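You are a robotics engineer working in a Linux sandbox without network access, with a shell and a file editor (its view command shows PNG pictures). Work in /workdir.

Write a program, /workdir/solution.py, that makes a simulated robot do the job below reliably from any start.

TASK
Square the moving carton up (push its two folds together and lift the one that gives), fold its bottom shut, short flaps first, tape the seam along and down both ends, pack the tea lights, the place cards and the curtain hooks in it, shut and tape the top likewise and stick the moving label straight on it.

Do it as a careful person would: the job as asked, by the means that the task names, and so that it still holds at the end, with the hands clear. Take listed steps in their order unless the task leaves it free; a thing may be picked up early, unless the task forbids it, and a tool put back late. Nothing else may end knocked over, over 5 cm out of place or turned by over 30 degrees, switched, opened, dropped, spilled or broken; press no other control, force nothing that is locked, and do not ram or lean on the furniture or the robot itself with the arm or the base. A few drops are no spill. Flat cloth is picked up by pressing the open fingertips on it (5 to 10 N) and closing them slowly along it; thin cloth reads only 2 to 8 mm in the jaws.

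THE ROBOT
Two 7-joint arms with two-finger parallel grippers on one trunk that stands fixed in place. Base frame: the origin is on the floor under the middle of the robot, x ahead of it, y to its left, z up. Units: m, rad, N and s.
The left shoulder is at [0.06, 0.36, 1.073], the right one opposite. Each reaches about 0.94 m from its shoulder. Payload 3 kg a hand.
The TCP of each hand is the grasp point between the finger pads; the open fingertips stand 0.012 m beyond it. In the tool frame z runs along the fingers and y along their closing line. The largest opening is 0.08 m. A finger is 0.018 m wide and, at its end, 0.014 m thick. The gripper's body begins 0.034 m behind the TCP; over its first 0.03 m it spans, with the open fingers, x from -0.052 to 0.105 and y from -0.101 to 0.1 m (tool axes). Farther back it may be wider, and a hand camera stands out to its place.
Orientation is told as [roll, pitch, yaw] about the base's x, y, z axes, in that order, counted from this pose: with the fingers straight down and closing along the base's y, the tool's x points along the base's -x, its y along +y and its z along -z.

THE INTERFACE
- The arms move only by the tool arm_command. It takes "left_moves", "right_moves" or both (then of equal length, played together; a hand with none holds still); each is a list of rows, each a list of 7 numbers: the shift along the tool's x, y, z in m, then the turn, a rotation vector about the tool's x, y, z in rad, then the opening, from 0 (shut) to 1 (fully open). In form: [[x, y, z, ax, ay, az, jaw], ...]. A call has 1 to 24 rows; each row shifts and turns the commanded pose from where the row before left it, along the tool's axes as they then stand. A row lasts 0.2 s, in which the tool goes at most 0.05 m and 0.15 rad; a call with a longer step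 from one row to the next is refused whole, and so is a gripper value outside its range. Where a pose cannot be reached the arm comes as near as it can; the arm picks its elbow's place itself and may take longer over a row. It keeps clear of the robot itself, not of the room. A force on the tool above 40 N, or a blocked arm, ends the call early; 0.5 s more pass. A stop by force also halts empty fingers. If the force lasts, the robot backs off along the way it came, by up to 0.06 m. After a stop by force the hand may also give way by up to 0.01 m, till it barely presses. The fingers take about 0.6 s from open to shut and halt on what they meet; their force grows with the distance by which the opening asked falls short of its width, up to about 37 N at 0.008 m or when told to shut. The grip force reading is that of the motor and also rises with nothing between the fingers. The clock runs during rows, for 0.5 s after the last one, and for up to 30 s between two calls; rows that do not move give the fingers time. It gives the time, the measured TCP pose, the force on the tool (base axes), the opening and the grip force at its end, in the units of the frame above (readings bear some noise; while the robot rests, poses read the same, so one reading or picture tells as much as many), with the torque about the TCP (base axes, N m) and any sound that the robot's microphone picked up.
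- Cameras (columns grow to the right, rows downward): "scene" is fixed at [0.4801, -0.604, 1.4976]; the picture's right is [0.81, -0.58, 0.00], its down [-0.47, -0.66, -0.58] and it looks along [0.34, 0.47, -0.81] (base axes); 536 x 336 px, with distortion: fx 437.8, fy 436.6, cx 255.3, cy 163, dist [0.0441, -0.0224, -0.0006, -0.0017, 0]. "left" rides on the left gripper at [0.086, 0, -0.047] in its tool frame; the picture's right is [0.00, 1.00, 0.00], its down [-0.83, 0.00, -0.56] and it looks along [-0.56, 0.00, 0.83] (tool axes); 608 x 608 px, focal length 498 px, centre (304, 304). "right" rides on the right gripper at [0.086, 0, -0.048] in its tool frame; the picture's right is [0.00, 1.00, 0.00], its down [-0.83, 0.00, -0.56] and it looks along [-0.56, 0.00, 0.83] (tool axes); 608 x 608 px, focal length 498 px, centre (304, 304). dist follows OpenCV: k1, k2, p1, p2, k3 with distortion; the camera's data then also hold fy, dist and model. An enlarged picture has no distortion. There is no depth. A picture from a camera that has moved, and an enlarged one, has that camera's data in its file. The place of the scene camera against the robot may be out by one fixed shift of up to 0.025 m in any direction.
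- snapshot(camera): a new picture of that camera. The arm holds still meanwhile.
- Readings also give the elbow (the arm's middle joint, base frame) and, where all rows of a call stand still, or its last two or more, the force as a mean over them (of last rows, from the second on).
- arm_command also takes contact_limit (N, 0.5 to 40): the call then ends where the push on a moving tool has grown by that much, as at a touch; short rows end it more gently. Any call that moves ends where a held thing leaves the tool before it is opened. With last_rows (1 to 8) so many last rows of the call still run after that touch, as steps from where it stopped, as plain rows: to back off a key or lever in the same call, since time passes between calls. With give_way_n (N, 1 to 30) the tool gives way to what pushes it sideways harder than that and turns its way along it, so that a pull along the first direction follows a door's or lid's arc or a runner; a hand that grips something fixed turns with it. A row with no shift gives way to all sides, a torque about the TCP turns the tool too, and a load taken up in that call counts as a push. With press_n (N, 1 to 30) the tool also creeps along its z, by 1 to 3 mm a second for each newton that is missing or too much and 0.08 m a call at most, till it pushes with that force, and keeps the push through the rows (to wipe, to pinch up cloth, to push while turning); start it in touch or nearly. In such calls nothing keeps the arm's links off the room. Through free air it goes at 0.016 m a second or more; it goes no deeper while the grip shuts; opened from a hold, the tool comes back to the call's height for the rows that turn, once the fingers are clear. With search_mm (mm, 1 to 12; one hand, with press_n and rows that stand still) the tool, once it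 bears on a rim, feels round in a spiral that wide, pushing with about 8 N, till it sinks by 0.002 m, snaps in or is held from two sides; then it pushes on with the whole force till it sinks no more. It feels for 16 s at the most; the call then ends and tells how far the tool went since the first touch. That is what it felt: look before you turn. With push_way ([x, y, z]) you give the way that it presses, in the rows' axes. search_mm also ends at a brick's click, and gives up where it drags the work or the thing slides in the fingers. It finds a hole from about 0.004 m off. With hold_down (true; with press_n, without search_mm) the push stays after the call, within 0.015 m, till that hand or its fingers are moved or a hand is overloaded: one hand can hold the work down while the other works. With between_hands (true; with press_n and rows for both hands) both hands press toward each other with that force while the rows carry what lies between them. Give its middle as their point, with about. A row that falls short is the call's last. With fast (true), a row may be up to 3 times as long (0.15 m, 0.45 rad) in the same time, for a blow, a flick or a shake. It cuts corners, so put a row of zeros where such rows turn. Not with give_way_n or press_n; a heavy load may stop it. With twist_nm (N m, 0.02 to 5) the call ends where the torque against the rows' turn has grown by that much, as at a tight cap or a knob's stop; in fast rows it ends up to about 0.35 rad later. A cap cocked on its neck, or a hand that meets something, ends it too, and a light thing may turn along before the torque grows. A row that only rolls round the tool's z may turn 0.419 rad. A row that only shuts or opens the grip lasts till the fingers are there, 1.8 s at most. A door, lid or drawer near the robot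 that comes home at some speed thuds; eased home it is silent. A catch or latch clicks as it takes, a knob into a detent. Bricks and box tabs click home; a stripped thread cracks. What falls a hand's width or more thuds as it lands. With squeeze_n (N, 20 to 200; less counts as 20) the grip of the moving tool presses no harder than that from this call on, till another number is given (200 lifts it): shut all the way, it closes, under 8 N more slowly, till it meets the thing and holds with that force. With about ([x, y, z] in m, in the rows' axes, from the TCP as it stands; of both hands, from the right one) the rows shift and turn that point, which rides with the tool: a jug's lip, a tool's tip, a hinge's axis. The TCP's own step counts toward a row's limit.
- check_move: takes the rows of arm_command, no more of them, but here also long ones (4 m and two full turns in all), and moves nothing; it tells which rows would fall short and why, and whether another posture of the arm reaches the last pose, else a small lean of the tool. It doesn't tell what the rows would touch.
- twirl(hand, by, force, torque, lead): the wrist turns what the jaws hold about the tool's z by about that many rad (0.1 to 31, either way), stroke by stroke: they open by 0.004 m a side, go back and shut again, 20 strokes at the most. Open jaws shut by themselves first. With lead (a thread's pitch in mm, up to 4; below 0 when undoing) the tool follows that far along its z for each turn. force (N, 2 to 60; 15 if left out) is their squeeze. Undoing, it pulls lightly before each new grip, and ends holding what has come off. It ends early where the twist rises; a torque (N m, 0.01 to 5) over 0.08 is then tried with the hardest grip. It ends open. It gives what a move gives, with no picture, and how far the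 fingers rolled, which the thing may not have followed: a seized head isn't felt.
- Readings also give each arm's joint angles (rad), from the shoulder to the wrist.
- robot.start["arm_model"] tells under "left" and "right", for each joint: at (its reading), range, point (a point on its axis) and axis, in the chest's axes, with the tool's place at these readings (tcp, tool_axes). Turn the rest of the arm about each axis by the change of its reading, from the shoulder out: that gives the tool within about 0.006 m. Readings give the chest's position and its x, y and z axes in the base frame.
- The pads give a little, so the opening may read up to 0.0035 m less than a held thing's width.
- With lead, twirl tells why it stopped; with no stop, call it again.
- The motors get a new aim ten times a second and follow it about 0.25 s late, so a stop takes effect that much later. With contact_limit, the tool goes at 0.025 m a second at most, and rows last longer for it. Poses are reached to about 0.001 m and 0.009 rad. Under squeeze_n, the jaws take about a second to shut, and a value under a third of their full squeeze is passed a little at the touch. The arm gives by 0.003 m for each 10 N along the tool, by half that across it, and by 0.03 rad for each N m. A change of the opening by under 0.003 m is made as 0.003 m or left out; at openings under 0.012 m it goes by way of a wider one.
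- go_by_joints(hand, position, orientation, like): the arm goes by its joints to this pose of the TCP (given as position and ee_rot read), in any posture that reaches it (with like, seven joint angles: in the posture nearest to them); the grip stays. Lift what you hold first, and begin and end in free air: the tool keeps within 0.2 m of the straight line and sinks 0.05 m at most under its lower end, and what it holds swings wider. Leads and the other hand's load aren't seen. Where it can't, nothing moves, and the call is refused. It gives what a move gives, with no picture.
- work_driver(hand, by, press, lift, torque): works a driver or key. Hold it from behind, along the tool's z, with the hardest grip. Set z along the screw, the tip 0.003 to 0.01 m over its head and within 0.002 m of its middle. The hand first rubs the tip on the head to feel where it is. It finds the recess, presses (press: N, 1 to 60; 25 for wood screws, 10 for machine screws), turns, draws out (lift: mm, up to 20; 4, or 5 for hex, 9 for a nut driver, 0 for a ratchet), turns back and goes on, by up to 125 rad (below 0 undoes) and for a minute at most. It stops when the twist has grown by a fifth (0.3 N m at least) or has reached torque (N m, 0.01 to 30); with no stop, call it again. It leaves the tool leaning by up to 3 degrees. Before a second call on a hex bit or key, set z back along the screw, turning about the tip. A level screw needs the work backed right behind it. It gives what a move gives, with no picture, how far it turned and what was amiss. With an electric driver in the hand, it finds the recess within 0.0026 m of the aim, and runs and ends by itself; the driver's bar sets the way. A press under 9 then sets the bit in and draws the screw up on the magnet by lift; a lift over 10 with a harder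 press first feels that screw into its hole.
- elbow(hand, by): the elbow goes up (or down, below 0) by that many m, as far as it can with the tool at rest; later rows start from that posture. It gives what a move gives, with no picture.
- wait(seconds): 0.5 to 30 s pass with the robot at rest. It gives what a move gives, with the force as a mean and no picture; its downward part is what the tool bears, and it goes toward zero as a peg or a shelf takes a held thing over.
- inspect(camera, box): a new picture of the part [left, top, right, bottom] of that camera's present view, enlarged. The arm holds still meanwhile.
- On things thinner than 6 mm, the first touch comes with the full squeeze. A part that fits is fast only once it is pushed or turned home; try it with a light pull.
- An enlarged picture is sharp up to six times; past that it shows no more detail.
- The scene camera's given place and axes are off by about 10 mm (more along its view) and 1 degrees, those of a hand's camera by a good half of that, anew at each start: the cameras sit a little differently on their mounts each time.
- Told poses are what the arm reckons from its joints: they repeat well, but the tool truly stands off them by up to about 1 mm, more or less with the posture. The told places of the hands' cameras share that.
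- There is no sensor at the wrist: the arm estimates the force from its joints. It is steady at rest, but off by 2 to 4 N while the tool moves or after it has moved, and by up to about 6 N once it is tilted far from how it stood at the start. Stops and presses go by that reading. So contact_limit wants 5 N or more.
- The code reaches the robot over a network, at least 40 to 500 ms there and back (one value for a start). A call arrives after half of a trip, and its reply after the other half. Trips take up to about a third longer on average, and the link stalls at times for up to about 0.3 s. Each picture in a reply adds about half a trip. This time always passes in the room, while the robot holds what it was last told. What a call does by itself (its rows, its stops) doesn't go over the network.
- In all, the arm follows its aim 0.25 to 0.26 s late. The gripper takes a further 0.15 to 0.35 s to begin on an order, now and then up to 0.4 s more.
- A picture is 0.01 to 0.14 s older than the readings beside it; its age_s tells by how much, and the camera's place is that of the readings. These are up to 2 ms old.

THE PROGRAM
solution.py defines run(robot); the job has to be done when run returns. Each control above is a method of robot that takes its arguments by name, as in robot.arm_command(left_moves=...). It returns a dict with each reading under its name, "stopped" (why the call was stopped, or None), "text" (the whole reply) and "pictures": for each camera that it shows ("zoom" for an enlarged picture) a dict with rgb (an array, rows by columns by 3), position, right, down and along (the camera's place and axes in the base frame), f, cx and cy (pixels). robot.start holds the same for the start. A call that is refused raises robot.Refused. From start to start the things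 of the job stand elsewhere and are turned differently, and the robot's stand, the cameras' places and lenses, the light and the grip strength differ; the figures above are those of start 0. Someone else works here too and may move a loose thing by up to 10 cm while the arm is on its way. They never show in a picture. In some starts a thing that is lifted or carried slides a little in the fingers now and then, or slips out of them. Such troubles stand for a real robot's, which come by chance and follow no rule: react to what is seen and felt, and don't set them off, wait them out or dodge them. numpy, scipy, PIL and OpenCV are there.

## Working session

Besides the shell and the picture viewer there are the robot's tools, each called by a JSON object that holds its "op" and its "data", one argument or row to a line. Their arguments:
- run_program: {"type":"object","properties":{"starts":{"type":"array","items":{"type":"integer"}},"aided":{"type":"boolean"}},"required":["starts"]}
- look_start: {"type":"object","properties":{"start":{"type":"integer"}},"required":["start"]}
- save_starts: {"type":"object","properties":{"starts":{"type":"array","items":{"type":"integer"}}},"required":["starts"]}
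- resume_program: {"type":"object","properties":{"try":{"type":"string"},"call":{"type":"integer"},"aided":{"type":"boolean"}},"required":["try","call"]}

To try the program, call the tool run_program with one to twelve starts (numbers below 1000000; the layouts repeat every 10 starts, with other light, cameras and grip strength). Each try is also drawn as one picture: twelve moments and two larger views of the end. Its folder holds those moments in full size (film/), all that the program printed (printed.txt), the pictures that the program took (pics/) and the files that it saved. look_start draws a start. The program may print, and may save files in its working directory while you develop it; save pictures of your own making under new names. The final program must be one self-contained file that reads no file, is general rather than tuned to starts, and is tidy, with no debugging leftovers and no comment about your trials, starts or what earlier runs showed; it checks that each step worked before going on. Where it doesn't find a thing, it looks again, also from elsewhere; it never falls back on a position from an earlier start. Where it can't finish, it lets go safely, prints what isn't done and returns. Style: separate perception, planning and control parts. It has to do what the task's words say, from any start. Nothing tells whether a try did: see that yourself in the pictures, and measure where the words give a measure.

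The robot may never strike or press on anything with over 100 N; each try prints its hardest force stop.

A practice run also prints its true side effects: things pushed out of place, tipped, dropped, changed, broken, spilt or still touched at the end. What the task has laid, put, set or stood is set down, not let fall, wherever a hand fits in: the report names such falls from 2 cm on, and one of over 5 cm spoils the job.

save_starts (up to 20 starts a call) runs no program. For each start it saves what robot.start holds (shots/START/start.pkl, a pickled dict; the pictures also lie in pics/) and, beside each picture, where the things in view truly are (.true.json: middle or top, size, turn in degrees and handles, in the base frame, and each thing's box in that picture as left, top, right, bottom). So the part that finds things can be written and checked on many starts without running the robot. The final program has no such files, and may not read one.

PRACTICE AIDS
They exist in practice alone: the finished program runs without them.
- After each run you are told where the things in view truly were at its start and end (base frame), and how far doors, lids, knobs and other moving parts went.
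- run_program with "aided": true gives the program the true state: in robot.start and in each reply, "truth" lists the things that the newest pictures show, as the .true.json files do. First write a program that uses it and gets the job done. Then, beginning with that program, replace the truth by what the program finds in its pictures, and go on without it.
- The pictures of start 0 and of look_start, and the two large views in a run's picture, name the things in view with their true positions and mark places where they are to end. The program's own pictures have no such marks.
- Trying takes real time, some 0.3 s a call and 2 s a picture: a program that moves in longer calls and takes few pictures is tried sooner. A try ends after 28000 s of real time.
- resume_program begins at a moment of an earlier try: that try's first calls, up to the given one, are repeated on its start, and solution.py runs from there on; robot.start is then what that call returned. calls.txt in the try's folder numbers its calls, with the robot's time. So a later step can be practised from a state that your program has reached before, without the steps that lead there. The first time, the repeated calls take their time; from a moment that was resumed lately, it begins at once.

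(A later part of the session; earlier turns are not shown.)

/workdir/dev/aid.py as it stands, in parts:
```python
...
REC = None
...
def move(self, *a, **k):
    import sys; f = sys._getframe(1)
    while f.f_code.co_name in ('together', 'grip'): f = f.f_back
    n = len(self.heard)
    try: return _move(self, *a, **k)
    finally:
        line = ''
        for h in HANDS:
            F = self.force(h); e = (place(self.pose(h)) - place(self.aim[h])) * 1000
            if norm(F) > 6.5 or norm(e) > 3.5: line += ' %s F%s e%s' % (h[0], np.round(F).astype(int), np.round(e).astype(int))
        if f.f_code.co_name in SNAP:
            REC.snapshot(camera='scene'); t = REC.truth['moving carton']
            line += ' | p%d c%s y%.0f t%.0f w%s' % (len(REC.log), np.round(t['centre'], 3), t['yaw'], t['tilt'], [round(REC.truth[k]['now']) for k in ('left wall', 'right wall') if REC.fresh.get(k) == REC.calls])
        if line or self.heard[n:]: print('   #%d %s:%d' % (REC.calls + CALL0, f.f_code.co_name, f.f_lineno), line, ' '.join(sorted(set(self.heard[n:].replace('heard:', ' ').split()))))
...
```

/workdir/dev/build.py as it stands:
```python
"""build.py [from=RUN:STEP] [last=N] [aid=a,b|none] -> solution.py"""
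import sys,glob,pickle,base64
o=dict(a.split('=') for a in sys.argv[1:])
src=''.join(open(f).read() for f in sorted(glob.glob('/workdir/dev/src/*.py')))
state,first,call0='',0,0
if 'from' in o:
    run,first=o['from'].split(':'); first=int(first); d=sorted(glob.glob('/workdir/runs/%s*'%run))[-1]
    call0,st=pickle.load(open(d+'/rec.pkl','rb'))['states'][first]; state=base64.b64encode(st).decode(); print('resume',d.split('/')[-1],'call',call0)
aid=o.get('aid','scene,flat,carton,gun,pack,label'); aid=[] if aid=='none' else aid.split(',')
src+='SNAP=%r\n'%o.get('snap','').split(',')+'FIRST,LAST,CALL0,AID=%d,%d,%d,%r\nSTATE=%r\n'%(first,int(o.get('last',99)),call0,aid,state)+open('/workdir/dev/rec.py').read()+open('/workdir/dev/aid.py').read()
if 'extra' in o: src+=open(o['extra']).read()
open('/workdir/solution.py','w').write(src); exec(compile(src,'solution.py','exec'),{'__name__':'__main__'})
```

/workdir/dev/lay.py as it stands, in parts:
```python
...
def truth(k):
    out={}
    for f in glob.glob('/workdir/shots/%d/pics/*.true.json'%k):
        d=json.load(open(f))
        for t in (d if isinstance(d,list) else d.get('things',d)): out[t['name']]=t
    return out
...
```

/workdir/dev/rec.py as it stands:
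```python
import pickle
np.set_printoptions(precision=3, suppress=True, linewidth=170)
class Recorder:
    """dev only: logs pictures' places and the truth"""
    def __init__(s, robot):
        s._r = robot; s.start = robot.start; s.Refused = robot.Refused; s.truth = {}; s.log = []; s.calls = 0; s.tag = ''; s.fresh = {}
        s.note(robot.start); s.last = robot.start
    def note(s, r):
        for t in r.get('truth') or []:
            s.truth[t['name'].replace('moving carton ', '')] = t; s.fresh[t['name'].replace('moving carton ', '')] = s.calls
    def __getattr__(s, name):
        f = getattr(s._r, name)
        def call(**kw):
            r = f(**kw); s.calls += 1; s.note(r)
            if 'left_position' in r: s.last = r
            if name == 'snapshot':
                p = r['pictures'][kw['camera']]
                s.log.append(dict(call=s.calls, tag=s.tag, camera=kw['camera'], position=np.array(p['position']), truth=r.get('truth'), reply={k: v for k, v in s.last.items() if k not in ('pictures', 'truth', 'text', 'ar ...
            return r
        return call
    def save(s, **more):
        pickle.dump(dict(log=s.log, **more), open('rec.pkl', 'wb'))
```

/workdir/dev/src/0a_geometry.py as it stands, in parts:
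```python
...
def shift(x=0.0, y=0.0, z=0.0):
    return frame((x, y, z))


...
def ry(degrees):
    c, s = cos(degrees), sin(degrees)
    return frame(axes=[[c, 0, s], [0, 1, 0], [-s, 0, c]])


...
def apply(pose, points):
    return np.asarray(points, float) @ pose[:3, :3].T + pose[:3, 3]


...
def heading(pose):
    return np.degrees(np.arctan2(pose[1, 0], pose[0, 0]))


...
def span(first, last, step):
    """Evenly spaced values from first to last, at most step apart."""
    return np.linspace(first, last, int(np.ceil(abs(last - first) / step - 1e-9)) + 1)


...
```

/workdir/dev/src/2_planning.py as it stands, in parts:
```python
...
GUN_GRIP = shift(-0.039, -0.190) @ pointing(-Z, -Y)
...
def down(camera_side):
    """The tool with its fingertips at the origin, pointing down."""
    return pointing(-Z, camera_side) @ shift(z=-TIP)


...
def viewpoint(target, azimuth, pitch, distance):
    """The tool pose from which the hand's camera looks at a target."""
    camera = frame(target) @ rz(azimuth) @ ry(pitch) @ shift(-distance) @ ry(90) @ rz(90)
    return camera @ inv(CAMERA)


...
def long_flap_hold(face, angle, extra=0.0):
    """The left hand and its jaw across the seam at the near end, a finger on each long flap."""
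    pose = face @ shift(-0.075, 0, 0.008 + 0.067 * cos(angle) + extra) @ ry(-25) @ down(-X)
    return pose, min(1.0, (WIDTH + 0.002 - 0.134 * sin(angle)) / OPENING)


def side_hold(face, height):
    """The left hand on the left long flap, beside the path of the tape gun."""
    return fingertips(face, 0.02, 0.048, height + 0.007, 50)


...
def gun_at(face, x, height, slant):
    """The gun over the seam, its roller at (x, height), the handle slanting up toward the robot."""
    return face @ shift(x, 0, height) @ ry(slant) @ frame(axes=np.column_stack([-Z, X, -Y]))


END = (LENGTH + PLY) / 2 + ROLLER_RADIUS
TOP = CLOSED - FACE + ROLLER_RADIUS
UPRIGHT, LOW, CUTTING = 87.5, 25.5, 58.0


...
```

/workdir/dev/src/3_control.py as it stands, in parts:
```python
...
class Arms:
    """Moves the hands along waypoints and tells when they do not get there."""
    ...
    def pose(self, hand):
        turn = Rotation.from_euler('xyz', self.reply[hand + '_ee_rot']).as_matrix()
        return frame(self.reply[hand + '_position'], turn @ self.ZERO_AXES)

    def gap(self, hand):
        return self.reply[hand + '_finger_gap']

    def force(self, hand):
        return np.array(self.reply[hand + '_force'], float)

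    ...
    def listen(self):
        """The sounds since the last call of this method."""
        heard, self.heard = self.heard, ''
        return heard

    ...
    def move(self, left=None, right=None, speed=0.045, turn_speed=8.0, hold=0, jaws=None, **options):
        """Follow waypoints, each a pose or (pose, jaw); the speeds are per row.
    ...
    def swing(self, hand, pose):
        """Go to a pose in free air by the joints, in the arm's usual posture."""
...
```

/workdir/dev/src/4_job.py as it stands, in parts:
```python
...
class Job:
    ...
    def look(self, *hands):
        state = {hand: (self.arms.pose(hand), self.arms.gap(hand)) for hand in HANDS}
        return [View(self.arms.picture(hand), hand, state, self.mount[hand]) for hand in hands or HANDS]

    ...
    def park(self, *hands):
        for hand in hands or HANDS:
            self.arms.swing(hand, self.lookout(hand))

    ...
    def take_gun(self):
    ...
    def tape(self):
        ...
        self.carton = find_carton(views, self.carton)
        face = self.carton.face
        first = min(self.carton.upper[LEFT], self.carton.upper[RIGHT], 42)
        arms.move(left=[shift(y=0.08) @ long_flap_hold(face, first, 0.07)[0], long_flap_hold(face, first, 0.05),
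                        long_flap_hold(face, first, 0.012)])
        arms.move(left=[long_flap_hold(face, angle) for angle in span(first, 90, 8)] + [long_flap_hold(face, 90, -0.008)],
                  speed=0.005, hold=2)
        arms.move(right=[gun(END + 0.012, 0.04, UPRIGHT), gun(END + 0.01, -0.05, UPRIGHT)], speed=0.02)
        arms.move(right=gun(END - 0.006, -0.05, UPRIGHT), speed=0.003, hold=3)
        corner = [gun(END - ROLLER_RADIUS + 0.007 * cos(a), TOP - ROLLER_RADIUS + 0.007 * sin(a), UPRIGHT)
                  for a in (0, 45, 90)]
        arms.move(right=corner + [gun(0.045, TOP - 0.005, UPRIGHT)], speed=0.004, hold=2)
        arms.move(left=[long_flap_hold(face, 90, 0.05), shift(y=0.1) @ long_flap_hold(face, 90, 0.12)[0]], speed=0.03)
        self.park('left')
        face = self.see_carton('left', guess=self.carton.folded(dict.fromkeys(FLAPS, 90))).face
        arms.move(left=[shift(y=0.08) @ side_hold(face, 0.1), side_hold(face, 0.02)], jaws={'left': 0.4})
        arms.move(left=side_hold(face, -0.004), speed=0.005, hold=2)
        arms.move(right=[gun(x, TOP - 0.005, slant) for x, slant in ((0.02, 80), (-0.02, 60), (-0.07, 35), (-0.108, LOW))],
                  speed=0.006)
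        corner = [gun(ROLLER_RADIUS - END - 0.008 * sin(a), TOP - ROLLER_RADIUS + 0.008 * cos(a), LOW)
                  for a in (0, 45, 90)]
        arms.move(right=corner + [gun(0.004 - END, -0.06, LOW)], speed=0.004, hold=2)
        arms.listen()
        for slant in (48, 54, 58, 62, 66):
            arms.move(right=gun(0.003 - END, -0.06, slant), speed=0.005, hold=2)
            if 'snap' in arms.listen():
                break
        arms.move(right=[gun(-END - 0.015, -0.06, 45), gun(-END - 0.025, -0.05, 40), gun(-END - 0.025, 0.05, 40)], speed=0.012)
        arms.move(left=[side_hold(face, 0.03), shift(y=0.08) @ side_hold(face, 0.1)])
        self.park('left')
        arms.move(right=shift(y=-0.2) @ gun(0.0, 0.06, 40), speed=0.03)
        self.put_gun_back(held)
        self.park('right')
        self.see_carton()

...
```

{"op": "resume_program", "data": {
  "try": "055_start20",
  "call": 123,
  "aided": true
}}

```text
start 20: the program ran to its end; ended at 413 s after 23 calls; force stops 0; side effects: none; picture: runs/056_start20/film.png
truly, at the start (base frame, m): moving carton middle [0.738, -0.127, 0.742], turned -94.0 degrees; tea lights middle [0.657, 0.07, 0.77], turned -7.0 degrees; moving carton inside top [0.693, -0.124, 0.823], turned -94.0 degrees; place cards middle [0.636, 0.19, 0.764], turned -93.0 degrees; curtain hooks middle [0.721, 0.186, 0.766], turned -84.0 degrees; moving label middle [0.851, 0.138, 0.824], turned -89.0 degrees; moving carton back bottom flap middle [0.637, -0.281, 0.751], turned to 0.0 degrees (shut 90.0, open 0.0); moving carton back wall middle [0.728, -0.286, 0.751], turned to 178.0 degrees (shut 90.0, open 0.0); moving carton front bottom flap middle [0.647, -0.121, 0.742], turned to 0.0 degrees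 (shut 90.0, open 0.0); moving carton left bottom flap middle [0.652, -0.091, 0.748], turned to 0.0 degrees (shut 90.0, open 0.0); black felt board middle [0.771, 0.147, 0.744], turned -89.0 degrees; moving carton left wall middle [0.74, -0.097, 0.748], turned to 2.0 degrees (shut 90.0, open 0.0); moving carton back top flap middle [0.819, -0.292, 0.751], turned to 0.0 degrees (shut 90.0, open 0.0); label feeder middle [0.877, 0.138, 0.786], turned -89.0 degrees; red tape gun middle [0.749, -0.506, 0.769], turned -11.0 degrees; moving carton front top flap middle [0.829, -0.132, 0.742], turned to 0.0 degrees (shut 90.0, open 0.0)
truly, at the end (base frame, m): moving carton middle [0.669, -0.088, 0.792], turned -6.0 degrees; tea lights middle [0.657, 0.07, 0.77], turned -7.0 degrees; place cards middle [0.636, 0.19, 0.764], turned -93.0 degrees; curtain hooks middle [0.721, 0.186, 0.766], turned -84.0 degrees; moving label middle [0.851, 0.138, 0.824], turned -89.0 degrees; moving carton back top flap middle [0.657, -0.25, 0.884], turned to 1.0 degrees (shut 90.0, open 0.0); moving carton front top flap middle [0.669, -0.088, 0.884], turned to 0.8 degrees (shut 90.0, open 0.0); moving carton left top flap middle [0.552, -0.157, 0.88], turned to 0.0 degrees (shut 90.0, open 0.0)
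truly, parts that move: moving carton back bottom flap turns from 90 (shut) to 0 (open) degrees: 0 at the start, -5.7 to 90.3 on the way, 90 at the end; moving carton back wall turns from 90 (shut) to 0 (open) degrees: 178 at the start, 45 to 178 on the way, 92.4 at the end; moving carton front bottom flap turns from 90 (shut) to 0 (open) degrees: 0 at the start, -1.1 to 90.3 on the way, 90 at the end; moving carton left bottom flap turns from 90 (shut) to 0 (open) degrees: 0 at the start, 0 to 99.1 on the way, 89.7 at the end; moving carton left wall turns from 90 (shut) to 0 (open) degrees: 2 at the start, 2 to 135 on the way, 87.6 at the end; moving carton back top flap turns from 90 (shut) to 0 (open) degrees: 0 at the start, 0 to 4.6 on the way, 1 at the end; moving carton front top flap turns from 90 (shut) to 0 (open) degrees: 0 at the start, -0.5 to 2 on the way, 0.8 at the end; moving carton left top flap turns from 90 (shut) to 0 (open) degrees: 0 at the start, 0 to 0 on the way, 0 at the end
== 5 turn the carton over (call 123, 362 s)
   #128 turn_over:1058  l F[-2 11  2] e[3 6 0] r F[  2 -10  -1] e[ 0 -6  0] 
   #129 turn_over:1059  l F[-1 12  0] e[ 2  6 -1] r F[ 2 -9 -1] e[-1 -6 -1] 
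   #131 turn_over:1060  l F[1 7 8] e[3 5 3] r F[  0 -12   8] e[-1 -6  2] 
   #134 turn_over:1064  l F[-4 13  2] e[ 2  7 -1] r F[  4 -12   1] e[ 0 -6  1] 
   #135 turn_over:1065  l F[-4 11  0] e[ 1  6 -3] r F[  3 -11   2] e[ 1 -6  0] 
   #136 turn_over:1066  l F[-6 12  4] e[1 6 1] r F[  3 -10  10] e[ 1 -6  3] 
  carton (0.664 -0.170 0.793|-6) off [4 0] corner 92 [0, None, 0, 1] tilt 90
```

```bash
cd /workdir; python3 dev/show.py 700 2 last -4 -1
```

```text
/workdir/runs/056_start20 (1400, 700)
```

View /workdir/v/a.png

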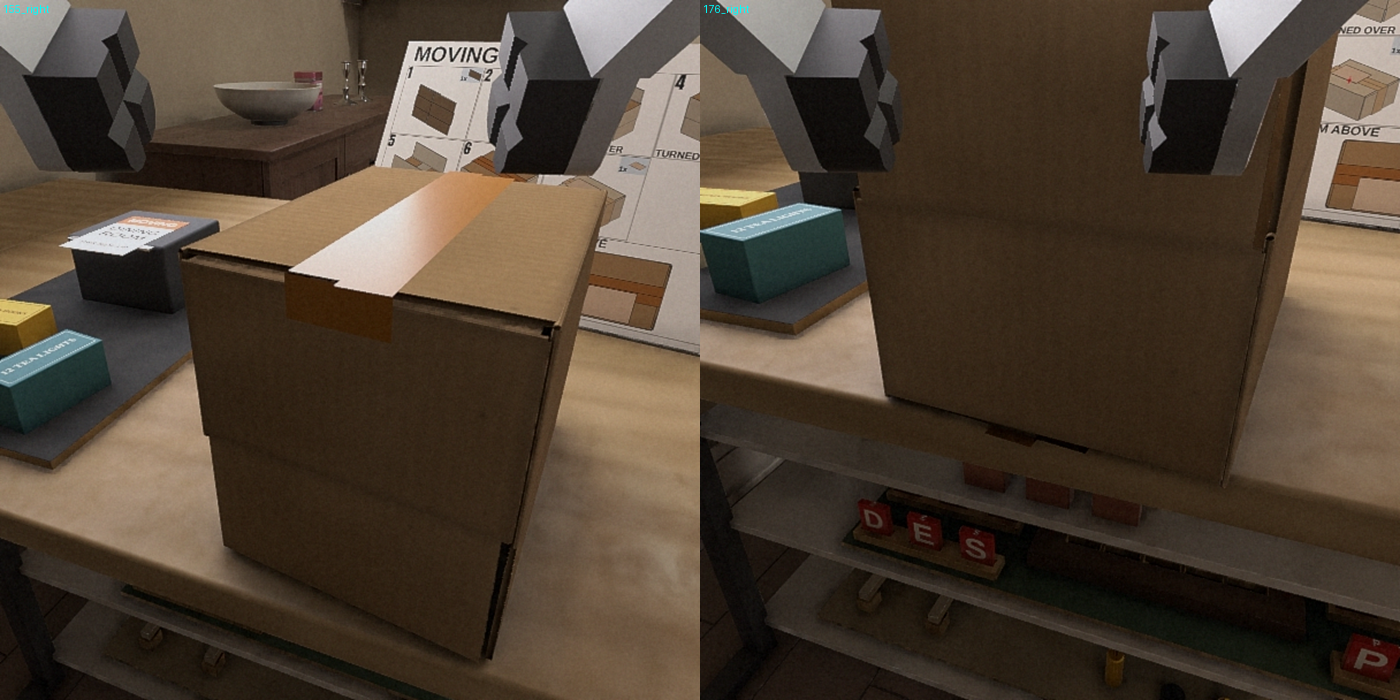

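```bash
cd /workdir; sed -n 95,100p runs/055*/calls.txt; cat > dev/x3.py <<'E'
def tape(self):
    arms = self.arms; face = self.carton.face; held = GUN_GRIP
    def gun(x, height, slant): return gun_at(face, x, height, slant) @ held
    def tell(tag):
        self.look('left'); t = REC.truth['red tape gun']; G = arms.pose('right') @ inv(held)
        print(tag, 'F', arms.force('right').round(1), 'T', np.round(arms.reply['right_torque'], 2), repr(arms.listen()), 'gun', np.round((apply(inv(G), t['centre']) - (-0.054, -0.143, 0)) * 1000, 1), 'carton', np.round(REC.truth['moving carton']['centre'], 4), REC.calls - REC.fresh['red tape gun'])
    self.take_gun()
    arms.move(right=[shift(y=-0.15) @ gun(0.08, 0.12, 40), gun(END + 0.012, 0.08, 75), gun(END + 0.012, 0.04, UPRIGHT)], speed=0.03, turn_speed=6, hold=1)
    first = 42
    arms.move(left=[shift(y=0.08) @ long_flap_hold(face, first, 0.07)[0], long_flap_hold(face, first, 0.05), long_flap_hold(face, first, 0.012)])
    arms.move(left=[long_flap_hold(face, angle) for angle in span(first, 90, 8)] + [long_flap_hold(face, 90, -0.008)], speed=0.005, hold=2)
    arms.move(right=gun(END + 0.01, -0.07, UPRIGHT), speed=0.02, hold=3); tell('free')
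    h = -0.07
    for d in (0.0, 0.003, 0.006, 0.009, 0.012, 0.016):
        arms.move(right=gun(END - d, h, UPRIGHT), speed=0.003, hold=3); tell('press %.3f' % d)
        if d > 0.004:
            h += 0.014; arms.move(right=gun(END - d, h, UPRIGHT), speed=0.003, hold=3); tell('   up')
Job.tape = tape
E
python3 dev/build.py from=055:4 last=5 extra=dev/x3.py
```

```text
95 282.1 s snapshot
96 284.9 s arm_command
97 289.4 s arm_command
98 291.1 s arm_command
99 293.6 s arm_command
100 297.9 s arm_command
resume 055_start20 call 85
```

{"op": "resume_program", "data": {
  "try": "055_start20",
  "call": 85,
  "aided": true
}}

```text
start 20: the program ran to its end; ended at 313 s after 34 calls; force stops 0; side effects: moving carton back bottom is still touched; moving carton front bottom is still touched; tape gun is still touched; picture: runs/057_start20/film.png
truly, at the start (base frame, m): moving carton middle [0.738, -0.127, 0.742], turned -94.0 degrees; tea lights middle [0.657, 0.07, 0.77], turned -7.0 degrees; moving carton inside top [0.693, -0.124, 0.823], turned -94.0 degrees; place cards middle [0.636, 0.19, 0.764], turned -93.0 degrees; curtain hooks middle [0.721, 0.186, 0.766], turned -84.0 degrees; moving label middle [0.851, 0.138, 0.824], turned -89.0 degrees; moving carton back bottom flap middle [0.637, -0.281, 0.751], turned to 0.0 degrees (shut 90.0, open 0.0); moving carton back wall middle [0.728, -0.286, 0.751], turned to 178.0 degrees (shut 90.0, open 0.0); moving carton front bottom flap middle [0.647, -0.121, 0.742], turned to 0.0 degrees (shut 90.0, open 0.0); moving carton left bottom flap middle [0.652, -0.091, 0.748], turned to 0.0 degrees (shut 90.0, open 0.0); black felt board middle [0.771, 0.147, 0.744], turned -89.0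 degrees; moving carton left wall middle [0.74, -0.097, 0.748], turned to 2.0 degrees (shut 90.0, open 0.0); moving carton back top flap middle [0.819, -0.292, 0.751], turned to 0.0 degrees (shut 90.0, open 0.0); label feeder middle [0.877, 0.138, 0.786], turned -89.0 degrees; red tape gun middle [0.749, -0.506, 0.769], turned -11.0 degrees; moving carton front top flap middle [0.829, -0.132, 0.742], turned to 0.0 degrees (shut 90.0, open 0.0)
truly, at the end (base frame, m): moving carton middle [0.691, -0.139, 0.872], turned 175.0 degrees; tea lights middle [0.657, 0.07, 0.77], turned -7.0 degrees; moving carton inside top [0.684, -0.22, 0.916], turned 175.0 degrees; place cards middle [0.636, 0.19, 0.764], turned -93.0 degrees; curtain hooks middle [0.721, 0.186, 0.766], turned -84.0 degrees; moving label middle [0.851, 0.138, 0.824], turned -89.0 degrees; moving carton right bottom flap middle [0.61, -0.216, 0.918], turned to 90.0 degrees (shut 90.0, open 0.0); red tape gun middle [0.843, -0.236, 1.052], turned -6.0 degrees; moving carton right wall middle [0.569, -0.211, 0.871], turned to 87.6 degrees (shut 90.0, open 0.0); moving carton back bottom flap middle [0.674, -0.261, 0.922], turned to 90.3 degrees (shut 90.0, open 0.0); moving carton front bottom flap middle [0.688, -0.179, 0.922], turned to 90.3 degrees (shut 90.0, open 0.0); moving carton left bottom flap middle [0.752, -0.225, 0.919], turned to 90.0 degrees (shut 90.0, open 0.0); moving carton right top flap middle [0.57, -0.21, 0.784], turned to 0.0 degrees (shut 90.0, open 0.0); moving carton front top flap middle [0.692, -0.14, 0.78], turned to 0.8 degrees (shut 90.0, open 0.0); moving carton left wall middle [0.792, -0.23, 0.872], turned to 87.6 degrees (shut 90.0, open 0.0); moving carton left top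 flap middle [0.793, -0.23, 0.785], turned to -0.0 degrees (shut 90.0, open 0.0)
truly, parts that move: moving carton back bottom flap turns from 90 (shut) to 0 (open) degrees: 0 at the start, -5.7 to 90.3 on the way, 90.3 at the end; moving carton back wall turns from 90 (shut) to 0 (open) degrees: 178 at the start, 45 to 178 on the way, 92.4 at the end; moving carton front bottom flap turns from 90 (shut) to 0 (open) degrees: 0 at the start, -1.1 to 90.3 on the way, 90.3 at the end; moving carton left bottom flap turns from 90 (shut) to 0 (open) degrees: 0 at the start, 0 to 99.1 on the way, 90 at the end; moving carton left wall turns from 90 (shut) to 0 (open) degrees: 2 at the start, 2 to 135 on the way, 87.6 at the end; moving carton back top flap turns from 90 (shut) to 0 (open) degrees: 0 at the start, 0 to 4.6 on the way, 1.3 at the end; moving carton front top flap turns from 90 (shut) to 0 (open) degrees: 0 at the start, -0.5 to 2 on the way, 0.8 at the end; moving carton left top flap turns from 90 (shut) to 0 (open) degrees: 0 at the start, 0 to 0 on the way, -0 at the end
== 4 tape the bottom (call 85, 263 s)
  gun (0.880 -0.588 0.769|-101) guess (0.880 -0.588 0.769|-101)
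   #91 take_gun:993  r F[ 0  3 -6] e[ 0  0 -1] 
   #96 tape:1297  l F[ 0  0 14] e[-1 -1  8] 
   #97 tape:1298  l F[ 0 -1 14] e[-1 -1  7] 
free F [ 0.9  0.3 -3.7] T [-0.24 -0.22  0.26] '' gun [-1.4  0.5 -0.4] carton [ 0.692 -0.139  0.871] 0
   #99 tape:1301  l F[ 0  0 14] e[-1 -1  7] 
press 0.000 F [ 1.6  1.1 -4.3] T [-0.08 -0.29  0.29] '' gun [-2.1  0.4  0.7] carton [ 0.692 -0.139  0.871] 0
   #101 tape:1301  l F[ 0  0 15] e[-1 -1  7] 
press 0.003 F [ 2.4  2.4 -2.8] T [-0.28 -0.38  0.38] '' gun [-1.3  1.   0.2] carton [ 0.692 -0.139  0.871] 0
   #103 tape:1301  l F[ 0  0 14] e[-1 -1  7] 
press 0.006 F [ 4.7  2.4 -2.7] T [-0.23 -0.63  0.25] '' gun [-1.5  0.6  0.4] carton [ 0.692 -0.139  0.871] 0
   #105 tape:1303  l F[ 0  0 15] e[-1 -1  7] 
   up F [ 4.4  2.5 -3.4] T [-0.27 -0.64  0.31] '' gun [-1.4  0.7 -0.3] carton [ 0.692 -0.139  0.871] 0
   #107 tape:1301  l F[ 0  0 15] e[-1 -1  7] r F[ 6  2 -4] e[0 0 0] 
press 0.009 F [ 5.8  1.7 -4. ] T [-0.25 -1.02  0.26] '' gun [-1.9  0.5 -0. ] carton [ 0.692 -0.139  0.871] 0
   #109 tape:1303  l F[ 0  0 14] e[-1 -1  7] rip
   up F [ 3.5  1.1 -2.9] T [-0.45 -0.86 -0.02] 'heard: rip' gun [-1.6  0.8  0.2] carton [ 0.692 -0.139  0.871] 0
   #111 tape:1301  l F[-1  0 15] e[-1 -1  7] r F[ 6  1 -2] e[1 0 0] 
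press 0.012 F [ 6.3  0.6 -2.2] T [-0.39 -1.12  0.1 ] '' gun [-2.1  1.1  0.3] carton [ 0.692 -0.139  0.872] 0
   #113 tape:1303  l F[-1  0 15] e[-1 -1  7] r F[ 6  1 -4] e[1 0 0] rip
   up F [ 6.2  0.6 -3.9] T [-0.46 -0.99  0.23] 'heard: rip' gun [-2.2  0.7  0.4] carton [ 0.691 -0.139  0.872] 0
   #115 tape:1301  l F[-2  1 14] e[-1 -1  7] r F[ 8  1 -4] e[1 0 0] 
press 0.016 F [ 7.9  1.1 -4. ] T [-0.31 -1.16  0.39] '' gun [-3.   0.5  0.6] carton [ 0.691 -0.139  0.872] 0
   #117 tape:1303  l F[-3  1 15] e[-1 -1  7] r F[ 7  0 -4] e[1 0 0] rip
   up F [ 7.  -0.4 -3.9] T [-0.38 -1.19  0.22] 'heard: rip' gun [-3.  -0.   0.5] carton [ 0.691 -0.139  0.872] 0
```

```bash
cd /workdir; python3 - <<'E'
p='dev/src/2_planning.py'; s=open(p).read()
s=s.replace('''UPRIGHT, LOW, CUTTING = 87.5, 25.5, 58.0
''','''UPRIGHT, LOW = 87.5, 25.5

# Stations of the roller (x, height, slant). They lie inside the carton by what the arm and the
# grip give, which is more across the handle than along it.
TAPE_START = END - 0.012, -0.05, UPRIGHT
TAPE_OVER_FAR_END = (END - 0.012, TOP - 0.013, UPRIGHT), (END - 0.019, TOP - 0.005, UPRIGHT), (0.045, TOP - 0.005, UPRIGHT)
TAPE_ALONG = (0.02, TOP - 0.006, 80), (-0.02, TOP - 0.008, 60), (-0.07, TOP - 0.011, 35), (-0.108, TOP - 0.012, LOW)
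TAPE_DOWN_NEAR_END = (0.008 - END, TOP - 0.015, LOW), (0.005 - END, TOP - 0.025, LOW), (0.005 - END, -0.082, LOW)
''')
open(p,'w').write(s)
p='dev/src/4_job.py'; s=open(p).read()
a=s.index("        arms.move(right=gun(END - 0.006, -0.05, UPRIGHT)"); b=s.index("        arms.move(left=[long_flap_hold(face, 90, 0.05)")
s=s[:a]+'''        arms.move(right=gun(*TAPE_START), speed=0.003, hold=3)
        arms.move(right=[gun(*station) for station in TAPE_OVER_FAR_END], speed=0.004, hold=2)
'''+s[b:]
a=s.index("        arms.move(right=[gun(x, TOP - 0.005, slant)"); b=s.index("        arms.move(left=[side_hold(face, 0.03)")
s=s[:a]+'''        for station in TAPE_ALONG + TAPE_DOWN_NEAR_END:
            arms.move(right=gun(*station), speed=0.005, hold=2)
        arms.listen()
        x, height, _ = TAPE_DOWN_NEAR_END[-1]
        for slant in (40, 44, 48, 52, 56, 60, 66):
            arms.move(right=gun(x, height, slant), speed=0.005, hold=2)
            if 'snap' in arms.listen():
                break
        arms.move(right=[gun(-END - 0.015, height, 45), gun(-END - 0.025, height + 0.01, 40), gun(-END - 0.025, 0.05, 40)], speed=0.012)
'''+s[b:]
open(p,'w').write(s)
E
cat > dev/x2.py <<'E'
def ends(self):
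    C = self.carton; arms = self.arms
    arms.swing('right', viewpoint(apply(C.pose, (-0.113, 0, 0.01)), heading(C.pose) + 25, 28, 0.24)); self.look('right'); self.park('right')
    arms.swing('right', C.face @ shift(0.13, 0, 0.08) @ ry(-5) @ down(X)); self.look('right'); self.park('right')
_tape = Job.tape
def tape(self):
    _tape(self); ends(self)
Job.tape = tape
def move(self, *a, _m=Arms.move, **k):
    r = _m(self, *a, **k)
    if self.gap('right') < 0.03 and self.gap('right') > 0.015 and 'right' in k: print('      r', self.force('right').round(1), np.round(self.reply['right_torque'], 2), round(self.gap('right') * 1000, 1))
    return r
Arms.move = move
E
sed -i "s/while f.f_code.co_name in ('together', 'grip')/while f.f_code.co_name in ('together', 'grip', 'move')/" dev/aid.py
python3 dev/build.py from=055:4 last=5 extra=dev/x2.py
```

```text
resume 055_start20 call 85
```

{"op": "resume_program", "data": {
  "try": "055_start20",
  "call": 85,
  "aided": true
}}

```text
start 20: the program ran to its end; ended at 392 s after 54 calls; force stops 0; side effects: none; picture: runs/058_start20/film.png
truly, at the start (base frame, m): moving carton middle [0.738, -0.127, 0.742], turned -94.0 degrees; tea lights middle [0.657, 0.07, 0.77], turned -7.0 degrees; moving carton inside top [0.693, -0.124, 0.823], turned -94.0 degrees; place cards middle [0.636, 0.19, 0.764], turned -93.0 degrees; curtain hooks middle [0.721, 0.186, 0.766], turned -84.0 degrees; moving label middle [0.851, 0.138, 0.824], turned -89.0 degrees; moving carton back bottom flap middle [0.637, -0.281, 0.751], turned to 0.0 degrees (shut 90.0, open 0.0); moving carton back wall middle [0.728, -0.286, 0.751], turned to 178.0 degrees (shut 90.0, open 0.0); moving carton front bottom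 flap middle [0.647, -0.121, 0.742], turned to 0.0 degrees (shut 90.0, open 0.0); moving carton left bottom flap middle [0.652, -0.091, 0.748], turned to 0.0 degrees (shut 90.0, open 0.0); black felt board middle [0.771, 0.147, 0.744], turned -89.0 degrees; moving carton left wall middle [0.74, -0.097, 0.748], turned to 2.0 degrees (shut 90.0, open 0.0); moving carton back top flap middle [0.819, -0.292, 0.751], turned to 0.0 degrees (shut 90.0, open 0.0); label feeder middle [0.877, 0.138, 0.786], turned -89.0 degrees; red tape gun middle [0.749, -0.506, 0.769], turned -11.0 degrees; moving carton front top flap middle [0.829, -0.132, 0.742], turned to 0.0 degrees (shut 90.0, open 0.0)
truly, at the end (base frame, m): moving carton middle [0.692, -0.139, 0.871], turned 175.0 degrees; tea lights middle [0.657, 0.07, 0.77], turned -7.0 degrees; moving carton inside top [0.685, -0.22, 0.916], turned 175.0 degrees; place cards middle [0.636, 0.19, 0.764], turned -93.0 degrees; curtain hooks middle [0.721, 0.186, 0.766], turned -84.0 degrees; moving label middle [0.851, 0.138, 0.824], turned -89.0 degrees; moving carton right bottom flap middle [0.61, -0.215, 0.918], turned to 90.0 degrees (shut 90.0, open 0.0); moving carton back bottom flap middle [0.675, -0.261, 0.922], turned to 90.3 degrees (shut 90.0, open 0.0); moving carton back wall middle [0.671, -0.301, 0.871], turned to 92.4 degrees (shut 90.0, open 0.0); moving carton right wall middle [0.57, -0.21, 0.871], turned to 87.6 degrees (shut 90.0, open 0.0); moving carton front bottom flap middle [0.688, -0.179, 0.922], turned to 90.3 degrees (shut 90.0, open 0.0); moving carton left bottom flap middle [0.753, -0.225, 0.918], turned to 90.0 degrees (shut 90.0, open 0.0)
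truly, parts that move: moving carton back bottom flap turns from 90 (shut) to 0 (open) degrees: 0 at the start, 0 to 90.3 on the way, 90.3 at the end; moving carton back wall turns from 90 (shut) to 0 (open) degrees: 178 at the start, 92.3 to 178 on the way, 92.4 at the end; moving carton front bottom flap turns from 90 (shut) to 0 (open) degrees: 0 at the start, 0 to 90.3 on the way, 90.3 at the end; moving carton left bottom flap turns from 90 (shut) to 0 (open) degrees: 0 at the start, 0 to 90 on the way, 90 at the end; moving carton left wall turns from 90 (shut) to 0 (open) degrees: 2 at the start, 2 to 87.7 on the way, 87.6 at the end; moving carton back top flap turns from 90 (shut) to 0 (open) degrees: 0 at the start, 0 to 1.5 on the way, 0.6 at the end; moving carton front top flap turns from 90 (shut) to 0 (open) degrees: 0 at the start, 0 to 1.5 on the way, 1.4 at the end; moving carton right bottom flap turns from 90 (shut) to 0 (open) degrees: 88.8 at the start, 88.8 to 90 on the way, 90 at the end
== 4 tape the bottom (call 85, 263 s)
  gun (0.880 -0.588 0.769|-101) guess (0.880 -0.588 0.769|-101)
      r [ 0.   2.8 -5.4] [-0.26  0.31  0.  ] 21.9
      r [ 0.3  0.5 -3.8] [-0.02  0.25  0.01] 21.9
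      r [ 3.8  0.2 -4. ] [-0.24 -0.16  0.4 ] 21.9
  gun in hand off [-1.  2. -1.] [-2. -0. -0.] 0
  carton (0.682 -0.221 0.871|-5) off [0 0] corner 88 [88, 88, 52, 51] tilt 90
   #97 tape:1028  l F[ 0 -1 12] e[ 0 -1  8] 
   #98 tape:1030  l F[ 1 -1 12] e[ 0 -1  8] 
      r [ 3.  -0.1 -1.9] [-0.44 -0.39  0.45] 21.9
   #99 tape:1031  l F[ 0  0 12] e[ 0 -1  8] r F[ 8  0 -4] e[1 0 0] 
      r [ 8.3  0.1 -4.4] [-0.02 -1.14  0.41] 21.9
   #101 tape:1032  l F[ 1 -1 12] e[ 0 -1  7] rip rip,
      r [ 2.9 -0.2  5. ] [-0.18 -0.26  0.32] 21.9
  carton (0.681 -0.220 0.871|-5) off [0 1] corner 88 [90, 90, 90, 90] tilt 90
   #106 tape:1037  l F[-4  0 16] e[1 0 7] 
   #107 tape:1039  l F[-4  0 15] e[1 0 7] r F[5 0 5] e[0 0 4] rip
      r [4.6 0.4 5. ] [-0.3  -0.38  0.49] 21.9
   #108 tape:1039  l F[-2  0 14] e[1 0 7] rip rip,
      r [4.6 0.3 2.3] [-0.02 -0.93  0.56] 21.9
   #110 tape:1039  l F[-2  1 13] e[1 0 7] rip rip,
      r [3.5 0.4 0.8] [-0.13 -0.82  0.5 ] 22.2
   #111 tape:1039  l F[-2  1 13] e[1 0 7] rip rip,
      r [2.4 1.7 1.1] [-0.29 -0.86  0.43] 22.2
   #112 tape:1039  l F[-3  1 13] e[1 0 7] 
      r [0.8 1.1 4.2] [-0.4  -1.11  0.45] 22.2
   #113 tape:1039  l F[-3  1 13] e[1 0 7] r F[1 2 6] e[0 0 3] 
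      r [1.2 2.4 6. ] [-0.42 -1.4   0.52] 23.1
   #114 tape:1039  l F[-3  1 13] e[1 0 7] r F[4 2 9] e[1 0 4] rip
   #115 tape:1043  l F[-3  0 13] e[0 0 7] r F[1 1 8] e[1 1 5] rip
   #116 tape:1043  l F[-3  1 13] e[1 0 7] r F[ 2  1 12] e[1 0 5] rip
   #117 tape:1043  l F[-3  0 13] e[0 0 7] r F[ 1  1 14] e[1 1 6] 
   #118 tape:1043  l F[-2  0 12] e[0 0 7] r F[ 2  3 16] e[1 1 7] rip
   #119 tape:1043  l F[-3  0 13] e[0 0 7] r F[ 0  2 16] e[1 1 8] 
   #120 tape:1043  l F[-3  0 12] e[0 0 7] r F[ 2  0 18] e[1 1 9] rip
   #121 tape:1043  l F[-2  1 12] e[0 0 7] r F[-1  0 23] e[ 1  2 11] rip
   #122 tape:1046  l F[-3  1 12] e[1 0 7] rip rip,
      r [ 2.9  1.2 -5.3] [-0.11 -0.07  0.33] 23.1
   #125 tape:1049  snap
      r [ 3.3  0.4 -5.1] [-0.14  0.07  0.52] 23.1
      r [ 0.4  2.2 -4.2] [-0.23  0.24  0.07] 21.9
      r [ 2.5  1.9 -0.6] [-0.29 -0.22  0.1 ] 21.9
  carton (0.681 -0.220 0.871|-5) off [0 0] corner 88 [90, 90, 90, 90] tilt 90
```

```bash
cd /workdir; python3 dev/show.py 600 2 last -2 -1; head -22 runs/058*/printed.txt
```

```text
/workdir/runs/058_start20 (1200, 600)
== 4 tape the bottom (call 85, 263 s)
  gun (0.880 -0.588 0.769|-101) guess (0.880 -0.588 0.769|-101)
      r [ 0.   2.8 -5.4] [-0.26  0.31  0.  ] 21.9
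      r [ 0.3  0.5 -3.8] [-0.02  0.25  0.01] 21.9
      r [ 3.8  0.2 -4. ] [-0.24 -0.16  0.4 ] 21.9
  gun in hand off [-1.  2. -1.] [-2. -0. -0.] 0
  carton (0.682 -0.221 0.871|-5) off [0 0] corner 88 [88, 88, 52, 51] tilt 90
   #97 tape:1028  l F[ 0 -1 12] e[ 0 -1  8] 
   #98 tape:1030  l F[ 1 -1 12] e[ 0 -1  8] 
      r [ 3.  -0.1 -1.9] [-0.44 -0.39  0.45] 21.9
   #99 tape:1031  l F[ 0  0 12] e[ 0 -1  8] r F[ 8  0 -4] e[1 0 0] 
      r [ 8.3  0.1 -4.4] [-0.02 -1.14  0.41] 21.9
   #101 tape:1032  l F[ 1 -1 12] e[ 0 -1  7] rip rip,
      r [ 2.9 -0.2  5. ] [-0.18 -0.26  0.32] 21.9
  carton (0.681 -0.220 0.871|-5) off [0 1] corner 88 [90, 90, 90, 90] tilt 90
   #106 tape:1037  l F[-4  0 16] e[1 0 7] 
   #107 tape:1039  l F[-4  0 15] e[1 0 7] r F[5 0 5] e[0 0 4] rip
      r [4.6 0.4 5. ] [-0.3  -0.38  0.49] 21.9
   #108 tape:1039  l F[-2  0 14] e[1 0 7] rip rip,
      r [4.6 0.3 2.3] [-0.02 -0.93  0.56] 21.9
   #110 tape:1039  l F[-2  1 13] e[1 0 7] rip rip,
      r [3.5 0.4 0.8] [-0.13 -0.82  0.5 ] 22.2
```

View /workdir/v/a.png

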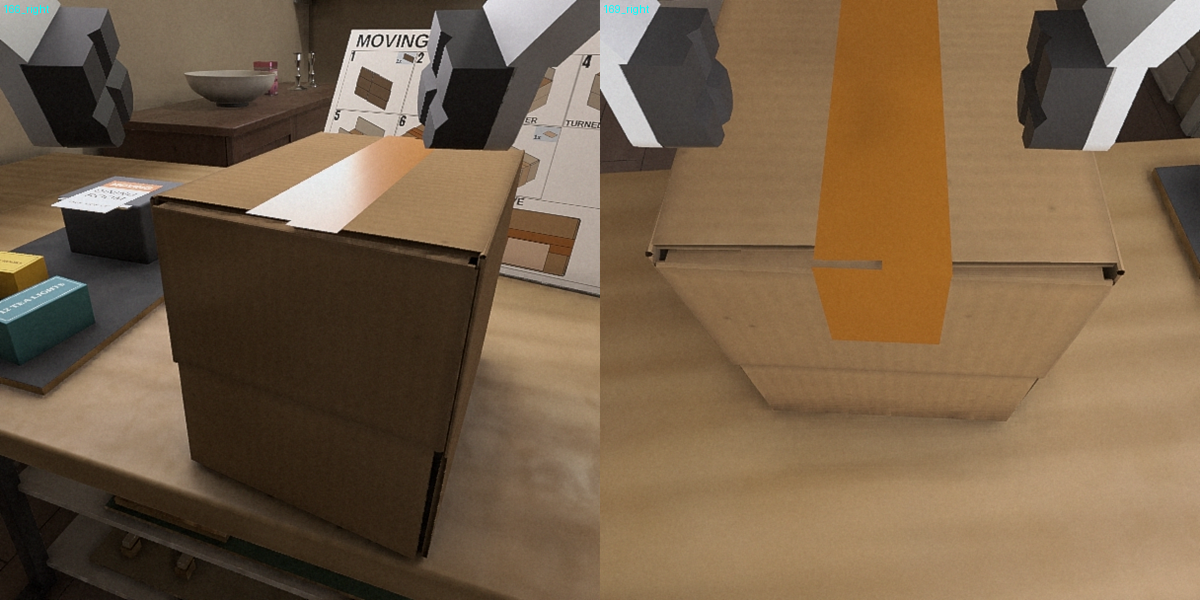

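```bash
cd /workdir; sed -i "s/^aid=o.get/call0=int(o.get('call',call0))\naid=o.get/" dev/build.py
cat >> dev/aid.py <<'E'
def zoom(point, half=45):
    p = REC.start['pictures'].get('scene') or zoom.p; d = np.array(point) - p['position']
    u = np.array([p['cx'], p['cy']]) + p['f'] * np.array([d @ p['right'], d @ p['down']]) / (d @ np.array(p['along']))
    REC.inspect(camera='scene', box=[int(u[0] - half), int(max(0, u[1] - half)), int(u[0] + half), int(min(336, u[1] + half))])
zoom.p = dict(position=np.array([0.4801, -0.604, 1.4976]), right=np.array([0.81, -0.58, 0]), down=np.array([-0.47, -0.66, -0.58]), along=np.array([0.34, 0.47, -0.81]), f=437, cx=255, cy=163)
E
cat > dev/x3.py <<'E'
def tape(self):
    arms = self.arms; face = self.carton.face; held = GUN_GRIP
    def gun(x, height, slant): return gun_at(face, x, height, slant) @ held
    arms.aim['right'] = gun(-0.07, TOP - 0.011, 35); arms.jaw['right'] = 0.0
    for st in ((-0.105, TOP - 0.009, LOW), (-0.117, TOP - 0.009, LOW), (-0.125, TOP - 0.012, LOW), (-0.124, -0.012, LOW), (-0.120, -0.014, LOW), (-0.117, -0.016, LOW), (-0.117, -0.035, LOW), (-0.117, -0.064, LOW),
               (-0.117, -0.064, 35), (-0.117, -0.064, 42), (-0.117, -0.064, 48), (-0.117, -0.064, 54), (-0.117, -0.064, 60)):
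        arms.move(right=gun(*st), speed=0.004, hold=3); s = arms.listen()
        print(np.round(st, 3), arms.force('right').round(1), np.round(arms.reply['right_torque'], 2), round(arms.gap('right') * 1000, 1), s[-12:])
        if st[1] < 0.005: zoom(apply(face, (-0.13, 0, -0.01)))
        if 'snap' in s: break
    arms.move(right=[gun(-END - 0.015, -0.06, 45), gun(-END - 0.025, -0.05, 40), gun(-END - 0.025, 0.05, 40), shift(y=-0.2) @ gun(0.0, 0.06, 40)], speed=0.02); zoom(apply(face, (-0.13, 0, -0.01)))
Job.tape = tape
Arms.move = _move
E
python3 dev/build.py from=055:4 call=110 last=5 extra=dev/x3.py
```

```text
resume 055_start20 call 85
```

{"op": "resume_program", "data": {
  "try": "058_start20",
  "call": 110,
  "aided": true
}}

```text
start 20: the program ran to its end; ended at 362 s after 23 calls; force stops 0; side effects: moving carton front bottom is still touched; tape gun is still touched; picture: runs/059_start20/film.png
truly, at the start (base frame, m): moving carton middle [0.738, -0.127, 0.742], turned -94.0 degrees; tea lights middle [0.657, 0.07, 0.77], turned -7.0 degrees; moving carton inside top [0.693, -0.124, 0.823], turned -94.0 degrees; place cards middle [0.636, 0.19, 0.764], turned -93.0 degrees; curtain hooks middle [0.721, 0.186, 0.766], turned -84.0 degrees; moving label middle [0.851, 0.138, 0.824], turned -89.0 degrees; moving carton back bottom flap middle [0.637, -0.281, 0.751], turned to 0.0 degrees (shut 90.0, open 0.0); moving carton back wall middle [0.728, -0.286, 0.751], turned to 178.0 degrees (shut 90.0, open 0.0); moving carton front bottom flap middle [0.647, -0.121, 0.742], turned to 0.0 degrees (shut 90.0, open 0.0); moving carton left bottom flap middle [0.652, -0.091, 0.748], turned to 0.0 degrees (shut 90.0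, open 0.0); black felt board middle [0.771, 0.147, 0.744], turned -89.0 degrees; moving carton left wall middle [0.74, -0.097, 0.748], turned to 2.0 degrees (shut 90.0, open 0.0); moving carton back top flap middle [0.819, -0.292, 0.751], turned to 0.0 degrees (shut 90.0, open 0.0); label feeder middle [0.877, 0.138, 0.786], turned -89.0 degrees; red tape gun middle [0.749, -0.506, 0.769], turned -11.0 degrees; moving carton front top flap middle [0.829, -0.132, 0.742], turned to 0.0 degrees (shut 90.0, open 0.0)
truly, at the end (base frame, m): moving carton middle [0.695, -0.141, 0.871], turned 177.0 degrees; tea lights middle [0.657, 0.07, 0.77], turned -7.0 degrees; moving carton inside top [0.691, -0.223, 0.916], turned 177.0 degrees; place cards middle [0.636, 0.19, 0.764], turned -93.0 degrees; curtain hooks middle [0.721, 0.186, 0.766], turned -84.0 degrees; moving label middle [0.851, 0.138, 0.824], turned -89.0 degrees; moving carton front bottom flap middle [0.693, -0.182, 0.922], turned to 90.3 degrees (shut 90.0, open 0.0); red tape gun middle [0.607, -0.414, 1.114], turned -5.0 degrees; moving carton left bottom flap middle [0.759, -0.225, 0.918], turned to 90.0 degrees (shut 90.0, open 0.0); moving carton back bottom flap middle [0.682, -0.264, 0.922], turned to 90.1 degrees (shut 90.0, open 0.0); moving carton right bottom flap middle [0.616, -0.22, 0.918], turned to 90.0 degrees (shut 90.0, open 0.0); moving carton left wall middle [0.799, -0.229, 0.871], turned to 87.6 degrees (shut 90.0, open 0.0); moving carton right wall middle [0.576, -0.217, 0.871], turned to 87.6 degrees (shut 90.0, open 0.0); moving carton back wall middle [0.68, -0.304, 0.871], turned to 92.4 degrees (shut 90.0, open 0.0); moving carton front top flap middle [0.695, -0.142, 0.78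], turned to 1.4 degrees (shut 90.0, open 0.0); moving carton left top flap middle [0.799, -0.229, 0.784], turned to -0.0 degrees (shut 90.0, open 0.0)
truly, parts that move: moving carton back bottom flap turns from 90 (shut) to 0 (open) degrees: 0 at the start, 0 to 90.3 on the way, 90.1 at the end; moving carton back wall turns from 90 (shut) to 0 (open) degrees: 178 at the start, 92.3 to 178 on the way, 92.4 at the end; moving carton front bottom flap turns from 90 (shut) to 0 (open) degrees: 0 at the start, 0 to 90.3 on the way, 90.3 at the end; moving carton left bottom flap turns from 90 (shut) to 0 (open) degrees: 0 at the start, 0 to 90 on the way, 90 at the end; moving carton left wall turns from 90 (shut) to 0 (open) degrees: 2 at the start, 2 to 87.7 on the way, 87.6 at the end; moving carton back top flap turns from 90 (shut) to 0 (open) degrees: 0 at the start, 0 to 1.5 on the way, 1 at the end; moving carton front top flap turns from 90 (shut) to 0 (open) degrees: 0 at the start, 0 to 1.5 on the way, 1.4 at the end; moving carton right bottom flap turns from 90 (shut) to 0 (open) degrees: 88.8 at the start, 88.8 to 90 on the way, 90 at the end
== 4 tape the bottom (call 110, 328 s)
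[-0.105  0.007 25.5  ] [ 2.1  0.9 -0.3] [-0.3  -0.66  0.4 ] 22.2 rd: rip, rip
[-0.117  0.007 25.5  ] [-2.7  1.4 -1.6] [-0.16  0.    0.32] 21.9 
[-0.125  0.004 25.5  ] [ 3.5  0.3 -4. ] [-0.14 -0.09  0.4 ] 21.9 
[-0.124 -0.012 25.5  ] [ 1.4  2.2 -4.2] [-0.15  0.11  0.37] 21.9 
[-0.12  -0.014 25.5  ] [-1.6  2.7 -4. ] [-0.23  0.34  0.18] 21.9 heard: rip
[-0.117 -0.016 25.5  ] [-1.8  2.6 -5.2] [-0.02  0.38  0.24] 21.9 
[-0.117 -0.035 25.5  ] [-0.4  0.8 -3.4] [-0.17  0.26  0.34] 21.9 heard: rip
[-0.117 -0.064 25.5  ] [ 1.3  1.7 -2.5] [-0.32  0.27  0.44] 21.9 
[-0.117 -0.064 35.   ] [-0.3 -0.6 -3.3] [-0.2   0.35  0.31] 21.9 
[-0.117 -0.064 42.   ] [ 0.2  0.  -3.5] [-0.17  0.26  0.44] 21.9 
[-0.117 -0.064 48.   ] [-1.8  2.  -3.6] [-0.26  0.22  0.24] 21.9 heard: snap
```

```bash
cd /workdir; python3 dev/show.py 360 4 last zoom
```

```text
/workdir/runs/059_start20 (1440, 666)
```

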